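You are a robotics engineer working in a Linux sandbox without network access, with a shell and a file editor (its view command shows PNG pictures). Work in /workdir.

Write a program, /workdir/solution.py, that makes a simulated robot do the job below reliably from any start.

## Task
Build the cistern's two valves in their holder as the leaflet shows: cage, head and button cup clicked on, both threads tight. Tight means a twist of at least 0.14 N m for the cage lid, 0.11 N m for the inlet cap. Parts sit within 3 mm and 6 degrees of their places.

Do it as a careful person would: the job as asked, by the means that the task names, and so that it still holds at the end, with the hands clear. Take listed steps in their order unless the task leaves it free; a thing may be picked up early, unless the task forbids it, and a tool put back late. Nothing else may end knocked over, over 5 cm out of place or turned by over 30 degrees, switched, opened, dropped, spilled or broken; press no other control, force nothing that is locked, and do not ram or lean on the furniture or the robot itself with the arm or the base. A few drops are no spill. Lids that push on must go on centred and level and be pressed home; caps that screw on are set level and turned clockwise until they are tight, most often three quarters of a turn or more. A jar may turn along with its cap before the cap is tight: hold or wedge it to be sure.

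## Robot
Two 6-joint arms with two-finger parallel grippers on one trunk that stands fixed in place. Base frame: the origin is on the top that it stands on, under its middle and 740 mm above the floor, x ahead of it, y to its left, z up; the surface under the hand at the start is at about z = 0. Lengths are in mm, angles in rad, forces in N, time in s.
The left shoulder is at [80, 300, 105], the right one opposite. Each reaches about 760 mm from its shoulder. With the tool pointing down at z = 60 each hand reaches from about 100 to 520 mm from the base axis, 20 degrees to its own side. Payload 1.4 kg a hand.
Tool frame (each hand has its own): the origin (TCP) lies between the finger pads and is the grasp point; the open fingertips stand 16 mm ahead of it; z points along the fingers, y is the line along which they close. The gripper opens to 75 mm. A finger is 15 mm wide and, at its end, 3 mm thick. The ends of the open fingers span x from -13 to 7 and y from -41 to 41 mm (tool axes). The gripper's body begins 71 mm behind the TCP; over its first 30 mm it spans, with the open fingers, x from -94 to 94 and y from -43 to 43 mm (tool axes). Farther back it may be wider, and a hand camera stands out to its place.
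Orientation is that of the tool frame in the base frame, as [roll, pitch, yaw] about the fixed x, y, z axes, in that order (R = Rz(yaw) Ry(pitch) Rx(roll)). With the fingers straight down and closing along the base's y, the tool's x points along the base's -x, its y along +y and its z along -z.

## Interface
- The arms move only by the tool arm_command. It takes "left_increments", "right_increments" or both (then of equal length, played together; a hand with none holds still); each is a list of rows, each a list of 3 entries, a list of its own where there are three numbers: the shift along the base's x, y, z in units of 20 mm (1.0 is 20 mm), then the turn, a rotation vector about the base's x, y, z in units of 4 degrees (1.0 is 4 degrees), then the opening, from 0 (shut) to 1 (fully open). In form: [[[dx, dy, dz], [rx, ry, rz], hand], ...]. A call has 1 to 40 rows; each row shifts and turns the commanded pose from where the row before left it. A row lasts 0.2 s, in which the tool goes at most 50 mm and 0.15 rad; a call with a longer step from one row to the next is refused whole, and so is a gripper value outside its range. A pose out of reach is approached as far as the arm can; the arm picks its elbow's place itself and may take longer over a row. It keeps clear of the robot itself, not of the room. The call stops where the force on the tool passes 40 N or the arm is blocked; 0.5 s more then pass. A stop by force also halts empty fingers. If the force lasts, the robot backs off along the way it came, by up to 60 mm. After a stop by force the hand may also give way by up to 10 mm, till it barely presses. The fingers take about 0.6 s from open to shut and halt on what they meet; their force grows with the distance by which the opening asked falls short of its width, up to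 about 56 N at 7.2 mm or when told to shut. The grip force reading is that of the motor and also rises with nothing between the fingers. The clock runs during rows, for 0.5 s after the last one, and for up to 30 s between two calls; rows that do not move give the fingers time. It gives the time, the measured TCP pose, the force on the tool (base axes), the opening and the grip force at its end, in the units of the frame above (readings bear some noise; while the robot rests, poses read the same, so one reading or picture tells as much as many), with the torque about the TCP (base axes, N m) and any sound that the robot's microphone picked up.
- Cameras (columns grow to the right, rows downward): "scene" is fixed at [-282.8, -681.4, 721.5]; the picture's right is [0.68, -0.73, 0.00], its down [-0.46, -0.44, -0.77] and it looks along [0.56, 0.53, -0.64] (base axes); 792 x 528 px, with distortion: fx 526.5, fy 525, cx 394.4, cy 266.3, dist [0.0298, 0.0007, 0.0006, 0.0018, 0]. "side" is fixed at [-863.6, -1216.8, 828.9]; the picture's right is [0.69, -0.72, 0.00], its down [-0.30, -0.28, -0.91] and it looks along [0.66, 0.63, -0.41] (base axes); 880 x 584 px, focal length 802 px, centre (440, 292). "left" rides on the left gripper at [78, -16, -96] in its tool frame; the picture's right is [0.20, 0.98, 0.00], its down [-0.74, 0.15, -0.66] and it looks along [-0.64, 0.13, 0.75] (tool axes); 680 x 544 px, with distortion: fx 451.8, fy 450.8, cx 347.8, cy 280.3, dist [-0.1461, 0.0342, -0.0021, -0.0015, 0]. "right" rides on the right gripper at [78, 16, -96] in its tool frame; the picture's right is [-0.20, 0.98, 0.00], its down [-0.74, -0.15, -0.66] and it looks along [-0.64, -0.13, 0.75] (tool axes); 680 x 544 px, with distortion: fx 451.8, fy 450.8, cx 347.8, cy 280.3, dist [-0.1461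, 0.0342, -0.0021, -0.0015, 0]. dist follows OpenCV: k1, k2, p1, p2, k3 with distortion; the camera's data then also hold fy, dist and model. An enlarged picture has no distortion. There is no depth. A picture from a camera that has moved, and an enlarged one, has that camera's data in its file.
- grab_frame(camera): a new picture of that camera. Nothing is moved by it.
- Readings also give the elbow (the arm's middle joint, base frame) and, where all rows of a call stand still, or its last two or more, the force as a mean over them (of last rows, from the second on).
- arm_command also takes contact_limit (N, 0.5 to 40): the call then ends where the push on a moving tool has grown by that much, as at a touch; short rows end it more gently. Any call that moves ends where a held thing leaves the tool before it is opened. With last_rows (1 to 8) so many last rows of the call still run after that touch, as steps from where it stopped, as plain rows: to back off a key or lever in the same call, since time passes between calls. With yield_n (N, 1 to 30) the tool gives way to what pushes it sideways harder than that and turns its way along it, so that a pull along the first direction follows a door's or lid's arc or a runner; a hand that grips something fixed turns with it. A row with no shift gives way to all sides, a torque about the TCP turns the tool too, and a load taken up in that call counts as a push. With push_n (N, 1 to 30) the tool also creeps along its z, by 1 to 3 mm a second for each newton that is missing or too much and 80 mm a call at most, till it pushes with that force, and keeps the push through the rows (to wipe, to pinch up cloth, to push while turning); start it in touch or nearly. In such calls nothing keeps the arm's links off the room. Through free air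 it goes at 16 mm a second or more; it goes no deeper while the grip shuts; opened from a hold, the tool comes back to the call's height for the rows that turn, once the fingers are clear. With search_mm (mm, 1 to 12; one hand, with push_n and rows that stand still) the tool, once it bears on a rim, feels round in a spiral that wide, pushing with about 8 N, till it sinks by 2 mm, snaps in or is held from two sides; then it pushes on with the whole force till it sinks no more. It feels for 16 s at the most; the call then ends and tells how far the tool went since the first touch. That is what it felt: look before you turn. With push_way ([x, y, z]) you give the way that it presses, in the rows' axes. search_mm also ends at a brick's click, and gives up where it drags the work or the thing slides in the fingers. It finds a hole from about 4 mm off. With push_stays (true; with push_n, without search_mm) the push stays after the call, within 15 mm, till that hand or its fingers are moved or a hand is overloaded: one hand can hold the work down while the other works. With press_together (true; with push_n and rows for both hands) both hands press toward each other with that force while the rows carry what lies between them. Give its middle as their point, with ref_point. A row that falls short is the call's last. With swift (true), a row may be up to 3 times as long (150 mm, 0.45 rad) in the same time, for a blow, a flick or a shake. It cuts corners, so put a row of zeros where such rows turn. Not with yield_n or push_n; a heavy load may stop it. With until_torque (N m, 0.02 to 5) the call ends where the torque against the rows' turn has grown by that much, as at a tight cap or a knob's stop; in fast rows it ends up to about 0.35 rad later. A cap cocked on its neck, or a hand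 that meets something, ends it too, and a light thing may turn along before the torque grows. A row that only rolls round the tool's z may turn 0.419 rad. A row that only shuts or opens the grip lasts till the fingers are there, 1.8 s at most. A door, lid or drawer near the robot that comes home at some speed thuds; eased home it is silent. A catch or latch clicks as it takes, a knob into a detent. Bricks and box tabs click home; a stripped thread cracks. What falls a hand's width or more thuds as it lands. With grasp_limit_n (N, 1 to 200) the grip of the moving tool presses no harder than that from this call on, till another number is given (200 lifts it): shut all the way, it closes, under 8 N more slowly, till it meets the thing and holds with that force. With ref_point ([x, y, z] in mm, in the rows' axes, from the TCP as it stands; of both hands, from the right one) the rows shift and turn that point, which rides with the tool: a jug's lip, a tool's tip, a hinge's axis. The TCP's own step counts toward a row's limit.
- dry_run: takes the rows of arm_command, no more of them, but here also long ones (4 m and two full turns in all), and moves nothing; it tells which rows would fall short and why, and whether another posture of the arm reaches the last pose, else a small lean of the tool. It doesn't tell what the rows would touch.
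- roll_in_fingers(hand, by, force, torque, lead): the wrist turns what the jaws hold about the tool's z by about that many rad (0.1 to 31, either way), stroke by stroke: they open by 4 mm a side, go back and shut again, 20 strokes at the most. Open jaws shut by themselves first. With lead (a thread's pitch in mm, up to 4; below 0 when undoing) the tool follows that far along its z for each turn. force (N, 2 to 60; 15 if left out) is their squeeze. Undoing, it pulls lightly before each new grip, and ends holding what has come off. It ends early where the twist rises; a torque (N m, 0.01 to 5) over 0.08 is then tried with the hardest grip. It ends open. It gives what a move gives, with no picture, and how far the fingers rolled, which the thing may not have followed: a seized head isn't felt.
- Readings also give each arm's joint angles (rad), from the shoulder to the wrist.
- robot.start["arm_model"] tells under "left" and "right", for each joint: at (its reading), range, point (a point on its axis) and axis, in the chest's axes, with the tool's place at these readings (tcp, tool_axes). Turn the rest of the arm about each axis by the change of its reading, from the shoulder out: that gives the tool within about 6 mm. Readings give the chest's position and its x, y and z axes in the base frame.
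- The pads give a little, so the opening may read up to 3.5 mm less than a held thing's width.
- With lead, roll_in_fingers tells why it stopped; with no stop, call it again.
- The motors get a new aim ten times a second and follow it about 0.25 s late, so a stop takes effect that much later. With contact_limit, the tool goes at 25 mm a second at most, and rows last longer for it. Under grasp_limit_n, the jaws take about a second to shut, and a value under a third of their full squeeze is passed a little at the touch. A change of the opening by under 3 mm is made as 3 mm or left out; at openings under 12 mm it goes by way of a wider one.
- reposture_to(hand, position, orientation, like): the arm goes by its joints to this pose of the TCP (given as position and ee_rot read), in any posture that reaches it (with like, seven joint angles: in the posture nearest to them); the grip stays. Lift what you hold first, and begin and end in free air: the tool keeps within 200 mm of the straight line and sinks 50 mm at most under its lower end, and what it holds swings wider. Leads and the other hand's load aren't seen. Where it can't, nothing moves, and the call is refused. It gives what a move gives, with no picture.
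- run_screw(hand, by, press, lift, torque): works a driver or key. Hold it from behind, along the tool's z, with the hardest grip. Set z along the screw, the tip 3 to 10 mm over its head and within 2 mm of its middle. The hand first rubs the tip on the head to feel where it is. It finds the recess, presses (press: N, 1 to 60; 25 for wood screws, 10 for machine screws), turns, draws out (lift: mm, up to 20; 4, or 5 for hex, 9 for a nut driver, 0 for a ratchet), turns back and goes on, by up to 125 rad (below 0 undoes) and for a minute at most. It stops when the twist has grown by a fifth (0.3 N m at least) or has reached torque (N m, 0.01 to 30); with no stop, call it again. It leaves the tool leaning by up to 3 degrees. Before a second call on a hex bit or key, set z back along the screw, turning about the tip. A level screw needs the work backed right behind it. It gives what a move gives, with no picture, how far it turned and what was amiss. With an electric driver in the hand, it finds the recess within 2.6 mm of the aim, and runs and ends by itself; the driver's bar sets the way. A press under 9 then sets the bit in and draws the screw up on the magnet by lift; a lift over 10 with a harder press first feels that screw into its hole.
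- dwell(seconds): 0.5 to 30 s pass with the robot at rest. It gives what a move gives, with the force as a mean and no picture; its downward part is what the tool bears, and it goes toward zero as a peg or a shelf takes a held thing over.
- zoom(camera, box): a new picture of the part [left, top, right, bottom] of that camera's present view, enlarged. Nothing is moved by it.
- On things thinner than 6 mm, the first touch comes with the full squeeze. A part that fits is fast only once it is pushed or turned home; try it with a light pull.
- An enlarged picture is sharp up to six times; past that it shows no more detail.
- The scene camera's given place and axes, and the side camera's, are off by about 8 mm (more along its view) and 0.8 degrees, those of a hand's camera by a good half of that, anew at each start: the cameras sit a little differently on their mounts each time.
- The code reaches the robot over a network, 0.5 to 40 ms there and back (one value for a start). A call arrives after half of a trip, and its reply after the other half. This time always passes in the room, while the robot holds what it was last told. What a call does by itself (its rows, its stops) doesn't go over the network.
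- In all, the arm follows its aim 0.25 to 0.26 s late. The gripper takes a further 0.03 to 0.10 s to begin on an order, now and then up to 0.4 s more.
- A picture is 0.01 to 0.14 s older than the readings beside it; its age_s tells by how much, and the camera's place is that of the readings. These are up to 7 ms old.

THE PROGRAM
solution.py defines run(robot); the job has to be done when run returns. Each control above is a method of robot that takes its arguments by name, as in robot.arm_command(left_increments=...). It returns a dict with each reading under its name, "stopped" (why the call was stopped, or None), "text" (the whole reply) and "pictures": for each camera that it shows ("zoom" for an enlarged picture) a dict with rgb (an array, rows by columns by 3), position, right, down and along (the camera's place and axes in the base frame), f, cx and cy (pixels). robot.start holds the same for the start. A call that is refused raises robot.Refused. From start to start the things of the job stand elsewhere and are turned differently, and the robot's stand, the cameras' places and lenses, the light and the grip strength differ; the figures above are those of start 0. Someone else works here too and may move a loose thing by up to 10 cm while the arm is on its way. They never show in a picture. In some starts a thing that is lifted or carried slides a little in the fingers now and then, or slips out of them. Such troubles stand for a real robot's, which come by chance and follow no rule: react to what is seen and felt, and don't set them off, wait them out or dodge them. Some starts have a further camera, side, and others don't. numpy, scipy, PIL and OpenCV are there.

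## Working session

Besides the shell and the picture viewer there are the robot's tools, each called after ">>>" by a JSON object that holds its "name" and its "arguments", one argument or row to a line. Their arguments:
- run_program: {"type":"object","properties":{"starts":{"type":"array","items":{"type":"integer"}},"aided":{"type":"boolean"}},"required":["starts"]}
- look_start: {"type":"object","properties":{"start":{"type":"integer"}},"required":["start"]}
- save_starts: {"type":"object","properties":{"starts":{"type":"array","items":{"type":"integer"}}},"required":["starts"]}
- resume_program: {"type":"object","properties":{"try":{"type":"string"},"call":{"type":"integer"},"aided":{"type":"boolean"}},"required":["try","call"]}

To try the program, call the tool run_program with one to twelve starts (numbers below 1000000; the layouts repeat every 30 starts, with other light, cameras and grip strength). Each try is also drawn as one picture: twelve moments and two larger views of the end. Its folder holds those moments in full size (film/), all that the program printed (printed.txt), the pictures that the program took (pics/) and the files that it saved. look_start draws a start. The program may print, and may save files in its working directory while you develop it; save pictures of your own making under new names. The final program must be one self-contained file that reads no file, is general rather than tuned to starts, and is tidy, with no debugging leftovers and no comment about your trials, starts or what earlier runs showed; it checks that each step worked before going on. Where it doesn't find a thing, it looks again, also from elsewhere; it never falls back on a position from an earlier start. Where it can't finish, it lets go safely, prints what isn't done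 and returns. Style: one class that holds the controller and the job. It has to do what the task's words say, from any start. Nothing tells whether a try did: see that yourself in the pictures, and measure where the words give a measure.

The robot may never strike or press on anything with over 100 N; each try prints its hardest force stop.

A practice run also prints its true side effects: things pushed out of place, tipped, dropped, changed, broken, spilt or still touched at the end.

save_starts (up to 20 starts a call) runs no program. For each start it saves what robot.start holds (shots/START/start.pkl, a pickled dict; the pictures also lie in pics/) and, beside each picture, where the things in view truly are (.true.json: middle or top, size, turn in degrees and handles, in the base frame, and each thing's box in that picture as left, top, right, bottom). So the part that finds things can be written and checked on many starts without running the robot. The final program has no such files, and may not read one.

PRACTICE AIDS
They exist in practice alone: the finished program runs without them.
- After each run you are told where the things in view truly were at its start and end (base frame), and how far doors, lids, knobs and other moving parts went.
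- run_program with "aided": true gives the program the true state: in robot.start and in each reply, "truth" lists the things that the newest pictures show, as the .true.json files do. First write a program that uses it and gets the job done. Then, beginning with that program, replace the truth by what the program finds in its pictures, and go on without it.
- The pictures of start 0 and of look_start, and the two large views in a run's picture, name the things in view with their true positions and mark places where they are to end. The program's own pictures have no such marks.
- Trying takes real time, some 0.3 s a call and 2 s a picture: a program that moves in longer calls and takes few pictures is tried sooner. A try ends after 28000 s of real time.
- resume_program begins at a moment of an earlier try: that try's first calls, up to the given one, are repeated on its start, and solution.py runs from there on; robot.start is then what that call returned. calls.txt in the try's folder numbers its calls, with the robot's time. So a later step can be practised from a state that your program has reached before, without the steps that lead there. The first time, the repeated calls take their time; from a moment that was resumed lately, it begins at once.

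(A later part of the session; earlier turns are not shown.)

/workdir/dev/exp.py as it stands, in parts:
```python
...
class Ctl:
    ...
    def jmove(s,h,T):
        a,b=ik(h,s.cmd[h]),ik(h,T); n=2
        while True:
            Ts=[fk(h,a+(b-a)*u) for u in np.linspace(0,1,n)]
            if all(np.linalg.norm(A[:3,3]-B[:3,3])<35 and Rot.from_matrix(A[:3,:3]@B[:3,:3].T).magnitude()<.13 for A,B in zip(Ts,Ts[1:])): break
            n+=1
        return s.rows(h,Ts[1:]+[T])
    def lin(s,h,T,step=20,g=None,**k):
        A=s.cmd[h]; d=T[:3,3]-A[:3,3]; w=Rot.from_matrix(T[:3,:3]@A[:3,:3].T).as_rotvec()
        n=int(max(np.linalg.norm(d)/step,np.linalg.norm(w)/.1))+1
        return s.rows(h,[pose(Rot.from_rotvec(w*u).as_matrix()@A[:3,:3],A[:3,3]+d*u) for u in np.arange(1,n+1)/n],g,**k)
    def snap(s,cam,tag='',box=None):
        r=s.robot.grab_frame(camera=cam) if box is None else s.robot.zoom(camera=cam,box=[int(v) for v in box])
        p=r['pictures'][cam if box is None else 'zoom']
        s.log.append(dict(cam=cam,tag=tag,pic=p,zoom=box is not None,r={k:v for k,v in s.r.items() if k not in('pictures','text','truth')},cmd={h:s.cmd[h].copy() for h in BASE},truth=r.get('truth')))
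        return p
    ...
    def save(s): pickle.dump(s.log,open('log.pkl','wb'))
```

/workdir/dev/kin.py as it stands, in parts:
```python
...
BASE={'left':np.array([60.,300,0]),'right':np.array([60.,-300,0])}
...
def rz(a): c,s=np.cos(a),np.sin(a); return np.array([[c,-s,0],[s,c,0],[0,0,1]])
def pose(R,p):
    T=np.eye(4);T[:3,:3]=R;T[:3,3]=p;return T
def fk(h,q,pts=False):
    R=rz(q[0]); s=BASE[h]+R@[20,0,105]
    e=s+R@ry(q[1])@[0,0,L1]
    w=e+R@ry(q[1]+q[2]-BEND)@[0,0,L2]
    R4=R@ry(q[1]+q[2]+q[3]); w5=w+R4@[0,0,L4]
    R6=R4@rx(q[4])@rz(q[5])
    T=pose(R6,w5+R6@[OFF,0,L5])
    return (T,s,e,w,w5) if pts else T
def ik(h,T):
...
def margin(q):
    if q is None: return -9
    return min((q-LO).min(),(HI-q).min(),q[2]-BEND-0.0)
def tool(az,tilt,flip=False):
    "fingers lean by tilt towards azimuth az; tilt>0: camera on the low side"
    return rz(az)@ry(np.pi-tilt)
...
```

```bash
cd /workdir; df -h . | tail -1
python3 -c "
import pickle,cv2,numpy as np,glob
L=pickle.load(open('runs/007_start1/log.pkl','rb')); f=sorted(glob.glob('runs/007_start1/pics/*.png')); print(f[4:6]); print((cv2.imread(f[4])[:,:,::-1]==L[0]['pic']['rgb']).all()); print(open(f[4][:-3]+'json').read())"
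cat > solution.py <<'E'
import sys; sys.path.insert(0,'/workdir/dev')
from exp import *
def run(robot):
    c=Ctl(robot); st=robot.start
    for h in BASE:
        T=c.cmd[h]; q=ik(h,T); c.lin(h,pose(T[:3,:3],T[:3,3]*[1,1,0]+[0,0,140]))
        p=T[:3,3]*[1,1,0]+[0,0,200]; c.lin(h,pose(tool(q[0],.45),p))
        c.lin(h,pose(tool(q[0],.3),BASE[h]+rz(q[0])@[250,0,200]),g=0.05)
    for h,s in (('left',1),('right',-1)):
        V=[(q1,250,0,17) for q1 in (70,35,0,-35,-60)]+[(-40,330,-110,-62),(0,330,-110,-62),(40,300,-110,-62),(70,280,-110,-62),(70,250,0,17),(30,300,110,-62),(-10,330,110,-62),(-10,330,0,30),(40,250,0,17)]
        for q1,r,az,t in V:
            a=np.radians(q1*s); T=pose(tool(a+np.radians(az*s),np.radians(t)),BASE[h]+rz(a)@[r,0,200])
            if margin(ik(h,T))<.03: print('skip',q1,r,az,t,ik(h,T)); continue
            A,B=ik(h,c.cmd[h]),ik(h,T); zs=min(fk(h,A+(B-A)*u)[2,3] for u in np.linspace(0,1,10))
            if zs<180:
                M=(A+B)/2; M[1]-=.25; M[2]-=.05; c.jmove(h,fk(h,M))
            c.jmove(h,T); c.snap(h,'survey')
    c.snap('scene')
    for l in c.log: l['pic']={k:v for k,v in l['pic'].items() if k!='rgb'}
    c.save()
E
cd dev; python3 -c "
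from kin import *
for q1,r,az,t in [(0,250,0,17),(0,330,-110,-62),(0,300,110,-62),(0,280,110,-62),(0,330,0,30)]:
    T=pose(tool(np.radians(az),np.radians(t)),BASE['left']+[r,0,200]); q=ik('left',T); print(q.round(2),margin(q))
"
```

```text
/dev/vda        252G  1.9G   80G   3% /
['runs/007_start1/pics/005_left.png', 'runs/007_start1/pics/007_left.png']
True
{"position": [174.7, 455.9, 241.6], "right": [-0.9462, 0.3205, -0.0456], "down": [0.1471, 0.5512, 0.8214], "along": [0.2883, 0.7704, -0.5686], "f": 451.8, "cx": 347.8, "cy": 280.3, "fy": 450.8, "dist": [-0.1461, 0.0342, -0.0021, -0.0015, 0], "model": "radial", "age_s": 0.132}
[ 0.   -0.15  1.65  1.34 -0.    0.  ] 0.19300366266583246
[-0.52  0.27  1.74  1.45 -1.05  1.21] 0.08785584099341226
[ 0.58  0.2   1.84  1.5   1.04 -1.11] 0.030654443266363796
[ 0.62  0.15  1.9   1.55  1.02 -1.04] -0.013522780012155566
[ 0.   -0.06  1.63  1.05 -0.    0.  ] 0.4811695675871761
```

```bash
cd /workdir; ls; ls dev runs; cat solution.py
```

```text
dev
pics
runs
shots
solution.py
start0
dev:
__pycache__
arm1.py
arm2.py
ba.py
ba0.pkl
ba1.py
ba2.pkl
ba2.py
ba2cams.pkl
exp.py
fing.pkl
fing.py
kin.py
mont.py
t1.py
vis0.py

runs:
003_start1
004_start1
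005_start1
006_start1
007_start1
import sys; sys.path.insert(0,'/workdir/dev')
from exp import *
def run(robot):
    c=Ctl(robot); st=robot.start
    for h in BASE:
        T=c.cmd[h]; q=ik(h,T); c.lin(h,pose(T[:3,:3],T[:3,3]*[1,1,0]+[0,0,140]))
        p=T[:3,3]*[1,1,0]+[0,0,200]; c.lin(h,pose(tool(q[0],.45),p))
        c.lin(h,pose(tool(q[0],.3),BASE[h]+rz(q[0])@[250,0,200]),g=0.05)
    for h,s in (('left',1),('right',-1)):
        V=[(q1,250,0,17) for q1 in (70,35,0,-35,-60)]+[(-40,330,-110,-62),(0,330,-110,-62),(40,300,-110,-62),(70,280,-110,-62),(70,250,0,17),(30,300,110,-62),(-10,330,110,-62),(-10,330,0,30),(40,250,0,17)]
        for q1,r,az,t in V:
            a=np.radians(q1*s); T=pose(tool(a+np.radians(az*s),np.radians(t)),BASE[h]+rz(a)@[r,0,200])
            if margin(ik(h,T))<.03: print('skip',q1,r,az,t,ik(h,T)); continue
            A,B=ik(h,c.cmd[h]),ik(h,T); zs=min(fk(h,A+(B-A)*u)[2,3] for u in np.linspace(0,1,10))
            if zs<180:
                M=(A+B)/2; M[1]-=.25; M[2]-=.05; c.jmove(h,fk(h,M))
            c.jmove(h,T); c.snap(h,'survey')
    c.snap('scene')
    for l in c.log: l['pic']={k:v for k,v in l['pic'].items() if k!='rgb'}
    c.save()
```

```bash
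cd /workdir/dev; cat kin.py exp.py
```

```text
import numpy as np
from scipy.spatial.transform import Rotation as Rot
L1,L2,BEND,L4,L5,OFF=264.0,252.24,0.2402,74.0,166.3,44.0
LO=np.array([-2.58,-1.535,0.035,-1.535,-1.535,-2.059]); HI=np.array([2.58,2.059,3.054,1.535,1.535,2.059])
BASE={'left':np.array([60.,300,0]),'right':np.array([60.,-300,0])}
def rx(a): c,s=np.cos(a),np.sin(a); return np.array([[1,0,0],[0,c,-s],[0,s,c]])
def ry(a): c,s=np.cos(a),np.sin(a); return np.array([[c,0,s],[0,1,0],[-s,0,c]])
def rz(a): c,s=np.cos(a),np.sin(a); return np.array([[c,-s,0],[s,c,0],[0,0,1]])
def pose(R,p):
    T=np.eye(4);T[:3,:3]=R;T[:3,3]=p;return T
def fk(h,q,pts=False):
    R=rz(q[0]); s=BASE[h]+R@[20,0,105]
    e=s+R@ry(q[1])@[0,0,L1]
    w=e+R@ry(q[1]+q[2]-BEND)@[0,0,L2]
    R4=R@ry(q[1]+q[2]+q[3]); w5=w+R4@[0,0,L4]
    R6=R4@rx(q[4])@rz(q[5])
    T=pose(R6,w5+R6@[OFF,0,L5])
    return (T,s,e,w,w5) if pts else T
def ik(h,T):
    R=T[:3,:3]; w5=T[:3,3]-R@[OFF,0,L5]-BASE[h]
    q1=np.arctan2(w5[1],w5[0]); M=rz(-q1)@R
    q5=-np.arcsin(np.clip(M[1,2],-1,1)); a=np.arctan2(M[0,2],M[2,2])%(2*np.pi); q6=np.arctan2(M[1,0],M[1,1])
    r=np.hypot(w5[0],w5[1])-20-L4*np.sin(a); z=w5[2]-105-L4*np.cos(a)
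    c=(r*r+z*z-L1*L1-L2*L2)/(2*L1*L2)
    if abs(c)>1: return None
    b=np.arccos(c); q2=np.arctan2(r,z)-np.arctan2(L2*np.sin(b),L1+L2*c)
    return np.array([q1,q2,b+BEND,a-q2-b-BEND,q5,q6])
def margin(q):
    if q is None: return -9
    return min((q-LO).min(),(HI-q).min(),q[2]-BEND-0.0)
def tool(az,tilt,flip=False):
    "fingers lean by tilt towards azimuth az; tilt>0: camera on the low side"
    return rz(az)@ry(np.pi-tilt)
def read_pose(r,h):
    return pose(Rot.from_euler('xyz',r[h+'_ee_rot']).as_matrix(),r[h+'_position'])
def read_q(r,h):
    a=np.array(r[h+'_joint angles'])[[0,1,3,4,5,6]]; a[4]-=np.pi/2
    s=1 if h=='right' else -1
    return a*[s,1,1,1,s,s]
import numpy as np, cv2, pickle
from kin import *
def project(p,X):
    X=np.atleast_2d(X)-p['position']; x=X@p['right'];y=X@p['down'];z=X@p['along']; x=x/z;y=y/z
    d=p.get('dist')
    if d is not None:
        r2=x*x+y*y; k=1+d[0]*r2+d[1]*r2*r2+d[4]*r2**3
        x,y=x*k+2*d[2]*x*y+d[3]*(r2+2*x*x),y*k+d[2]*(r2+2*y*y)+2*d[3]*x*y
    return np.c_[p['f']*x+p['cx'],p.get('fy',p['f'])*y+p['cy']]
class Ctl:
    def __init__(s,robot):
        s.robot=robot; s.r=robot.start; s.cmd={h:read_pose(s.r,h) for h in BASE}; s.g={h:1.0 for h in BASE}
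        s.he={}; s.log=[]
        for h in BASE:
            p=s.r['pictures'][h]; s.he[h]=np.linalg.inv(s.cmd[h])@pose(np.c_[p['right'],p['down'],p['along']],p['position'])
    def rows(s,h,Ts,g=None,**k):
        if g is not None: s.g[h]=g
        rows=[];A=s.cmd[h]
        for B in Ts:
            rows.append([list((B[:3,3]-A[:3,3])/20),list(Rot.from_matrix(B[:3,:3]@A[:3,:3].T).as_rotvec()/np.radians(4)),s.g[h]]);A=B
        for i in range(0,len(rows),40):
            s.r=s.robot.arm_command(**{h+'_increments':rows[i:i+40]},**k)
            if s.r['stopped'] or 'out of reach' in s.r['text']: print('STOP',s.r['stopped'],[l for l in s.r['text'].split('\n') if 'reach' in l])
        s.cmd[h]=A; return s.r
    def jmove(s,h,T):
        a,b=ik(h,s.cmd[h]),ik(h,T); n=2
        while True:
            Ts=[fk(h,a+(b-a)*u) for u in np.linspace(0,1,n)]
            if all(np.linalg.norm(A[:3,3]-B[:3,3])<35 and Rot.from_matrix(A[:3,:3]@B[:3,:3].T).magnitude()<.13 for A,B in zip(Ts,Ts[1:])): break
            n+=1
        return s.rows(h,Ts[1:]+[T])
    def lin(s,h,T,step=20,g=None,**k):
        A=s.cmd[h]; d=T[:3,3]-A[:3,3]; w=Rot.from_matrix(T[:3,:3]@A[:3,:3].T).as_rotvec()
        n=int(max(np.linalg.norm(d)/step,np.linalg.norm(w)/.1))+1
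        return s.rows(h,[pose(Rot.from_rotvec(w*u).as_matrix()@A[:3,:3],A[:3,3]+d*u) for u in np.arange(1,n+1)/n],g,**k)
    def snap(s,cam,tag='',box=None):
        r=s.robot.grab_frame(camera=cam) if box is None else s.robot.zoom(camera=cam,box=[int(v) for v in box])
        p=r['pictures'][cam if box is None else 'zoom']
        s.log.append(dict(cam=cam,tag=tag,pic=p,zoom=box is not None,r={k:v for k,v in s.r.items() if k not in('pictures','text','truth')},cmd={h:s.cmd[h].copy() for h in BASE},truth=r.get('truth')))
        return p
    def zoom_at(s,cam,p,X,size,tag=''):
        u=project(p,X)[0]; w=size*p['f']/((X-p['position'])@p['along'])/2; H,W=p['rgb'].shape[:2]
        if not(0<u[0]<W and 0<u[1]<H): return
        return s.snap(cam,tag,[max(0,u[0]-w),max(0,u[1]-w),min(W,u[0]+w),min(H,u[1]+w)])
    def save(s): pickle.dump(s.log,open('log.pkl','wb'))
```

```bash
cd /workdir/dev; cat vis0.py fing.py mont.py
```

```text
import numpy as np, cv2
from kin import *
PROF={
'large gasket':[(20.5,0),(28,0),(28,11),(20.5,11)],
'small gasket':[(12.5,0),(20,0),(20,10),(12.5,10)],
'valve seat':[(0,22),(19.5,22),(19.5,33),(28,33),(28,40),(24,40),(24,51),(22.5,52.5),(5,52.5),(5,151),(3.5,153),(0,153)],
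'flush seal':[(5.7,0),(20,0),(20,4),(9,4),(9,16),(7,16),(5.7,15)],
'lift tube':[(6,0),(16,0),(16,3),(10.5,3),(10.5,85),(9.5,86),(7,86),(6,85)],
'flush float':[(11.5,0),(21,0),(21,34.5),(19.5,36),(13,36),(11.5,34.5)],
'full flush ring':[(9,0),(19,0),(20,1),(20,20.5),(18.5,22),(10.3,22),(9,21)],
'half flush stud':[(0,0),(7,0),(8.5,2),(8.5,28),(7,31),(0,31)],
'inlet riser':[(0,22),(12,22),(12,32),(20,32),(20,37),(13.5,37),(13.5,80),(10,80),(10,190),(8.5,192),(0,192)],
'height ring':[(11,0),(16,0),(16,13),(15,14),(12,14),(11,13)],
'inlet float':[(11.5,0),(26.5,0),(26.5,46),(24.5,48),(13,48),(11.5,46.5)],
'inlet diaphragm':[(0,0),(12.5,0),(13.5,1),(13.5,4),(6,4),(6,26),(5,27),(0,27)],
'valve cage':[(24.7,0),(28,0),(28,107),(25,107),(25,120),(20,120),(20,104),(24.7,104)],
'cage lid':[(8.5,0),(28,0),(28,16),(12,16),(12,27),(11,28),(8.5,28)],
'button cup':[(0,0),(16,0),(16,12),(25,12),(25,26),(24,27),(22.5,27),(21.5,26),(21.5,15),(0,15)],
'inlet head':[(0,0),(16.5,0),(16.5,20),(21,20),(21,27),(18,27),(18,37),(17,38),(14.3,38),(14.3,24),(0,24)],
'inlet cap':[(0,0),(22,0),(22,16),(11,16),(11,29),(10,30),(0,30)],
'ring1':[(29.5,0),(33,0),(33,3),(29.5,3)],
'ring2':[(21.5,0),(25,0),(25,3),(21.5,3)],
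}
PEG={'valve seat':(13.5,22),'inlet riser':(8.5,22)}
def view(p):
    im=p['rgb']; f=p['f']
    if 'dist' in p:
        K=np.array([[f,0,p['cx']],[0,p['fy'],p['cy']],[0,0,1]]); N=K.copy(); N[1,1]=f
        m=cv2.initUndistortRectifyMap(K,np.array(p['dist']),None,N,im.shape[1::-1],cv2.CV_32FC1)
        im=cv2.remap(im,*m,cv2.INTER_CUBIC,borderMode=cv2.BORDER_REPLICATE)
    C=np.c_[p['right'],p['down'],p['along']]; u,_,v=np.linalg.svd(C)
    return dict(rgb=im,im=cv2.GaussianBlur(im.astype(np.float32),(0,0),.8),f=f,c=np.array([p['cx'],p['cy']])-.5,T=pose(u@v,p['position']))
def inv(T):
    return pose(T[:3,:3].T,-T[:3,:3].T@T[:3,3])
def app(T,P): return P@T[:3,:3].T+T[:3,3]
def proj(v,X): return X[...,:2]/X[...,2:]*v['f']+v['c']
_G={}
def grid(pr):
    k=pr.tobytes()
    if k not in _G:
        g=np.zeros((1000,200),np.uint8); m=np.r_[pr]; m=np.c_[np.where(m[:,0]==0,-3,m[:,0]),m[:,1]]
        cv2.fillPoly(g,[np.round((m*4+[0,40])*16).astype(np.int32)],1,shift=4); _G[k]=cv2.erode(g,np.ones((3,3),np.uint8))
    return _G[k]
def contour(pr,peg,eye,step):
    "points, tangents, and (vertex a, vertex b, u, angle) of each"
    pr=np.array(pr,float); n=len(pr); A=[];d=np.hypot(*eye[:2]); a0=np.arctan2(eye[1],eye[0])
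    for i,(r,z) in enumerate(pr):
        if r>0:
            m=max(8,int(2*np.pi*r/step)); A.append(np.c_[np.full(m,i),np.full(m,i),np.zeros(m),np.arange(m)*2*np.pi/m])
        r2,z2=pr[(i+1)%n]
        if z2-z>1.5 and r>0:
            c=(r+(eye[2]-z)*(r2-r)/(z2-z))/d
            if abs(c)<1:
                m=max(1,int((z2-z)/step)); u=(np.arange(m)+.5)/m
                for s in(-1,1): A.append(np.c_[np.full(m,i),np.full(m,(i+1)%n),u,np.full(m,a0+s*np.arccos(c))])
    A=np.vstack(A); i,j=A[:,0].astype(int),A[:,1].astype(int); rz_=pr[i]+(pr[j]-pr[i])*A[:,2:3]; c,s=np.cos(A[:,3]),np.sin(A[:,3])
    P=np.c_[rz_[:,0]*c,rz_[:,0]*s,rz_[:,1]]; e=pr[j]-pr[i]
    t=np.where((i==j)[:,None],np.c_[-s,c,0*c],np.c_[e[:,0]*c,e[:,0]*s,e[:,1]])
    if peg is not None:
        a,h=peg; K=np.array([[a,a,0],[-a,a,0],[-a,-a,0],[a,-a,0.]])
        for k in range(4):
            for B in (K[(k+1)%4],K[k]+[0,0,h]):
                m=max(2,int(np.linalg.norm(B-K[k])/step)); u=(np.arange(m)[:,None]+.5)/m
                P=np.r_[P,K[k]+(B-K[k])*u]; t=np.r_[t,np.tile(B-K[k],(m,1))]; A=np.r_[A,np.full((m,4),-1)]
    w=eye-P; w/=np.linalg.norm(w,axis=1)[:,None]
    L=np.minimum(2*pr[:,0].max()/np.maximum(np.hypot(w[:,0],w[:,1]),1e-3),pr[:,1].max()/np.maximum(abs(w[:,2]),1e-3))
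    Q=P[:,None]+w[:,None]*(0.7+L[:,None]*np.linspace(0,1,40)**1.6)[...,None]
    g=grid(pr); hid=g[np.clip(Q[...,2]*4+40.5,0,999).astype(int),np.clip(np.hypot(Q[...,0],Q[...,1])*4+.5,0,199).astype(int)]>0
    if peg is not None: hid|=(abs(Q[...,:2]).max(-1)<a-.3)&(Q[...,2]>.3)&(Q[...,2]<h)
    ok=~hid.any(1)
    return P[ok],t[ok]/np.linalg.norm(t[ok],axis=1)[:,None],A[ok]
def normals(v,X,t):
    u=proj(v,X); d=proj(v,X+t*.01)-u; l=np.linalg.norm(d,axis=1)[:,None]+1e-12; d/=l
    return u,np.c_[-d[:,1],d[:,0]]
def edges(v,u,n,L):
    s=np.arange(-L-2,L+2.01,.5); t=np.c_[n[:,1],-n[:,0]]; I=0
    for k in(-1.5,0,1.5):
        m=(u[:,None]+n[:,None]*s[None,:,None]+t[:,None]*k).astype(np.float32)
        I=I+cv2.remap(v['im'],m,None,cv2.INTER_LINEAR,borderMode=cv2.BORDER_REPLICATE)/3
    g=np.linalg.norm(I[:,3:-1][:,1:]-I[:,:-4][:,:],axis=2)/2 if 0 else np.linalg.norm(I[:,4:]-I[:,:-4],axis=2)/2
    s=s[2:-2]; pk=(g[:,1:-1]>=g[:,:-2])&(g[:,1:-1]>g[:,2:]); sc=np.sqrt(g[:,1:-1])*pk*np.exp(-(s[1:-1]/L)**2)
    k=sc.argmax(1)+1; r=np.arange(len(u)); a,b,c=g[r,k-1],g[r,k],g[r,k+1]
    off=s[k]+.25*(a-c)/np.minimum(a-2*b+c,-1e-6)
    H,W=v['im'].shape[:2]; ok=(sc.max(1)>0)&(u[:,0]>3)&(u[:,1]>3)&(u[:,0]<W-4)&(u[:,1]<H-4)
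    return np.where(ok,off,0),np.where(ok,b,0)
def shift_search(v,u,n,R,cap=8):
    "best image shift of the outline"
    if 'st' not in v:
        gx=cv2.Sobel(v['im'],-1,1,0)/8;gy=cv2.Sobel(v['im'],-1,0,1)/8
        xx,yy,xy=(gx*gx).sum(2),(gy*gy).sum(2),(gx*gy).sum(2); m=np.sqrt(xx+yy)+1e-6; k=np.minimum(m,cap)/cap/m**2
        v['st']=[cv2.GaussianBlur(a*k,(0,0),1.5) for a in(xx-yy,2*xy)]
    H,W=v['im'].shape[:2]; K=np.zeros((2,H,W),np.float32); ok=(u[:,0]>0)&(u[:,1]>0)&(u[:,0]<W-1)&(u[:,1]<H-1); u,n=u[ok],n[ok]; i=np.round(u).astype(int)
    np.add.at(K[0],(i[:,1],i[:,0]),n[:,0]**2-n[:,1]**2); np.add.at(K[1],(i[:,1],i[:,0]),2*n[:,0]*n[:,1])
    S=sum(cv2.matchTemplate(cv2.copyMakeBorder(a,R,R,R,R,cv2.BORDER_CONSTANT),k,cv2.TM_CCORR) for a,k in zip(v['st'],K))/max(1,len(u))
    y,x=np.unravel_index(S.argmax(),S.shape); return np.array([x-R,y-R]),S.max()
def draw(im,u,col=(255,0,255),s=1):
    for x,y in u:
        if 0<=x<im.shape[1]/s and 0<=y<im.shape[0]/s: cv2.circle(im,(int(((x+.5)*s-.5)*16),int(((y+.5)*s-.5)*16)),10,col,-1,cv2.LINE_AA,4)
from vis0 import *
from mont import *
np.set_printoptions(precision=2,suppress=True,linewidth=200)
# sections: z, x front, x back, y in, y out
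F=np.array([[14,4,-5,0,2.5],[-3,5,-17,0,6],[-25,5.5,-34,1,13],[-50,6,-70,2.5,20],[-58,6,-95,2.5,20.]])
def verts(F,w,s):
    return np.array([[[xf,s*(w/2+yi),z],[xf,s*(w/2+yo),z],[xb,s*(w/2+yo),z],[xb,s*(w/2+yi),z]] for z,xf,xb,yi,yo in F])
def mask(v,M,F,w):
    m=np.zeros(v['im'].shape[:2],np.uint8)
    for s in(-1,1):
        U=proj(v,app(M,verts(F,w,s)))
        for a,b in zip(U,U[1:]): cv2.fillConvexPoly(m,np.round(cv2.convexHull(np.r_[a,b].astype(np.float32))*16).astype(np.int32),1,shift=4)
    return m
E=[(4*i+k,4*i+4+k) for i in range(len(F)-1) for k in range(4)]+[(k,(k+1)%4) for k in range(4)]
def outline(v,M,F,w):
    m=mask(v,M,F,w); out=[]
    for s in(-1,1):
        V=verts(F,w,s).reshape(-1,3)
        for a,b in E:
            n=max(2,int(np.linalg.norm(V[a]-V[b])/1.)); u=(np.arange(n)+.5)/n
            out.append(np.c_[np.full(n,s),np.full(n,a),np.full(n,b),u])
    A=np.vstack(out); P,t=pts(F,w,A); X=app(M,P); u,n=normals(v,X,t@M[:3,:3].T)
    at=lambda q: m[np.clip(q[:,1].round().astype(int),0,m.shape[0]-1),np.clip(q[:,0].round().astype(int),0,m.shape[1]-1)]
    ok=((at(u+2*n)==0)|(at(u-2*n)==0))&(u[:,1]<470)
    return A[ok],X[ok],u[ok],n[ok]
def pts(F,w,A):
    V=verts(F,w,1).reshape(-1,3); a,b=V[A[:,1].astype(int)],V[A[:,2].astype(int)]; k=np.c_[np.ones(len(A)),A[:,0],np.ones(len(A))]
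    return (a+(b-a)*A[:,3:])*k,(b-a)*k
if __name__=='__main__':
  Ms=[];V=[]
  for s in range(32):
    st=pickle.load(open(f'../shots/{s}/start.pkl','rb'))
    for h in BASE:
        v=view(st['pictures'][h]); Ms.append(inv(v['T'])@read_pose(st,h)); V.append((len(Ms)-1,v,75.))
  for i,l in enumerate(pickle.load(open('../runs/007_start1/log.pkl','rb'))[:10]):
    for k in range(4): V.append((2+i//5,view(l['pic']),l['r'][l['cam']+'_width']))
  M0=[M.copy() for M in Ms]; print(inv(M0[0]),inv(M0[1]),inv(M0[8]))
  for c,v,w in V[:64]:
    A,X,u,n=outline(v,Ms[c],F,w); k=X[:,2]>110; d,s=shift_search(v,u[k],n[k],30); Ms[c][:2,3]+=d*125/v['f']
  F0=F.copy()
  for Ls in (16,14,12,10,8,6,6,5,4,4,3,3,3,3):
    N=F.size+6*len(Ms); H=np.zeros((N,N)); b=np.zeros(N); es=[]
    for c,v,w in V:
        A,X,u,n=outline(v,Ms[c],F,w); off,g=edges(v,u,n,Ls); wt=np.minimum(g/10,1)/(1+(off/(Ls*.3))**2); es.append(np.average(abs(off),weights=wt))
        a=np.c_[n,-(n*X[:,:2]).sum(1)/X[:,2]]*v['f']/X[:,2:]; P=pts(F,w,A)[0]; J=[]
        for k in range(F.size):
            G=F.copy(); G.flat[k]+=1; J.append((((pts(G,w,A)[0]-P)@Ms[c][:3,:3].T)*a).sum(1))
        J=np.c_[np.array(J).T,np.cross(X,a),a]; I=np.r_[np.arange(F.size),F.size+6*c+np.arange(6)]
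        H[np.ix_(I,I)]+=J.T*wt@J; b[I]+=J.T*wt@off
    for c in range(len(Ms)):
        D=Ms[c]@inv(M0[c]); e=np.r_[Rot.from_matrix(D[:3,:3]).as_rotvec(),D[:3,3]]; W=np.array([1/.006**2]*3+[1/2.5**2]*3)*10; I=F.size+6*c+np.arange(6); H[I,I]+=W; b[I]-=W*e
    I=np.arange(F.size); W=np.full(F.shape,2.); W[0,3]=1e5; W[:,2]=20; H[I,I]+=W.ravel()+20; b[I]-=(W*(F-F0)).ravel()
    d=np.linalg.solve(H,b); F=F+d[:F.size].reshape(F.shape)
    for c in range(len(Ms)): e=d[F.size+6*c:][:6]; Ms[c]=pose(Rot.from_rotvec(e[:3]).as_matrix(),e[3:])@Ms[c]
  print(F,np.array(es)); D=np.array([np.r_[np.degrees(Rot.from_matrix((M@inv(N))[:3,:3]).as_rotvec()),(M@inv(N))[:3,3]] for M,N in zip(Ms,M0)]); print(D.mean(0),D.std(0),D[:4])
  pickle.dump((F,Ms),open('fing.pkl','wb'))
  ims=[]
  for c,v,w in [V[i] for i in (0,5,12,64,72,80,84,92,100)]:
    im=v['rgb'].copy(); draw(im,outline(v,Ms[c],F,w)[2]); ims.append(im[160:])
  mont(ims,None,3,560,320)
import numpy as np, cv2, pickle, glob
def last(): return sorted(glob.glob('/workdir/runs/*'))[-1]
def mont(ims,tags=None,cols=5,w=320,h=None,out='/workdir/pics/m1.png'):
    h=h or w; rows=(len(ims)+cols-1)//cols; W=np.zeros((rows*h,cols*w,3),np.uint8)
    for i,im in enumerate(ims):
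        s=min(w/im.shape[1],h/im.shape[0]); a=cv2.resize(np.ascontiguousarray(im),None,fx=s,fy=s,interpolation=cv2.INTER_AREA if s<1 else cv2.INTER_CUBIC)[:h,:w]
        if tags: cv2.putText(a,str(tags[i]),(2,12),0,.45,(255,255,0),1)
        W[i//cols*h:i//cols*h+a.shape[0],i%cols*w:i%cols*w+a.shape[1]]=a
    cv2.imwrite(out,W[:,:,::-1])
```

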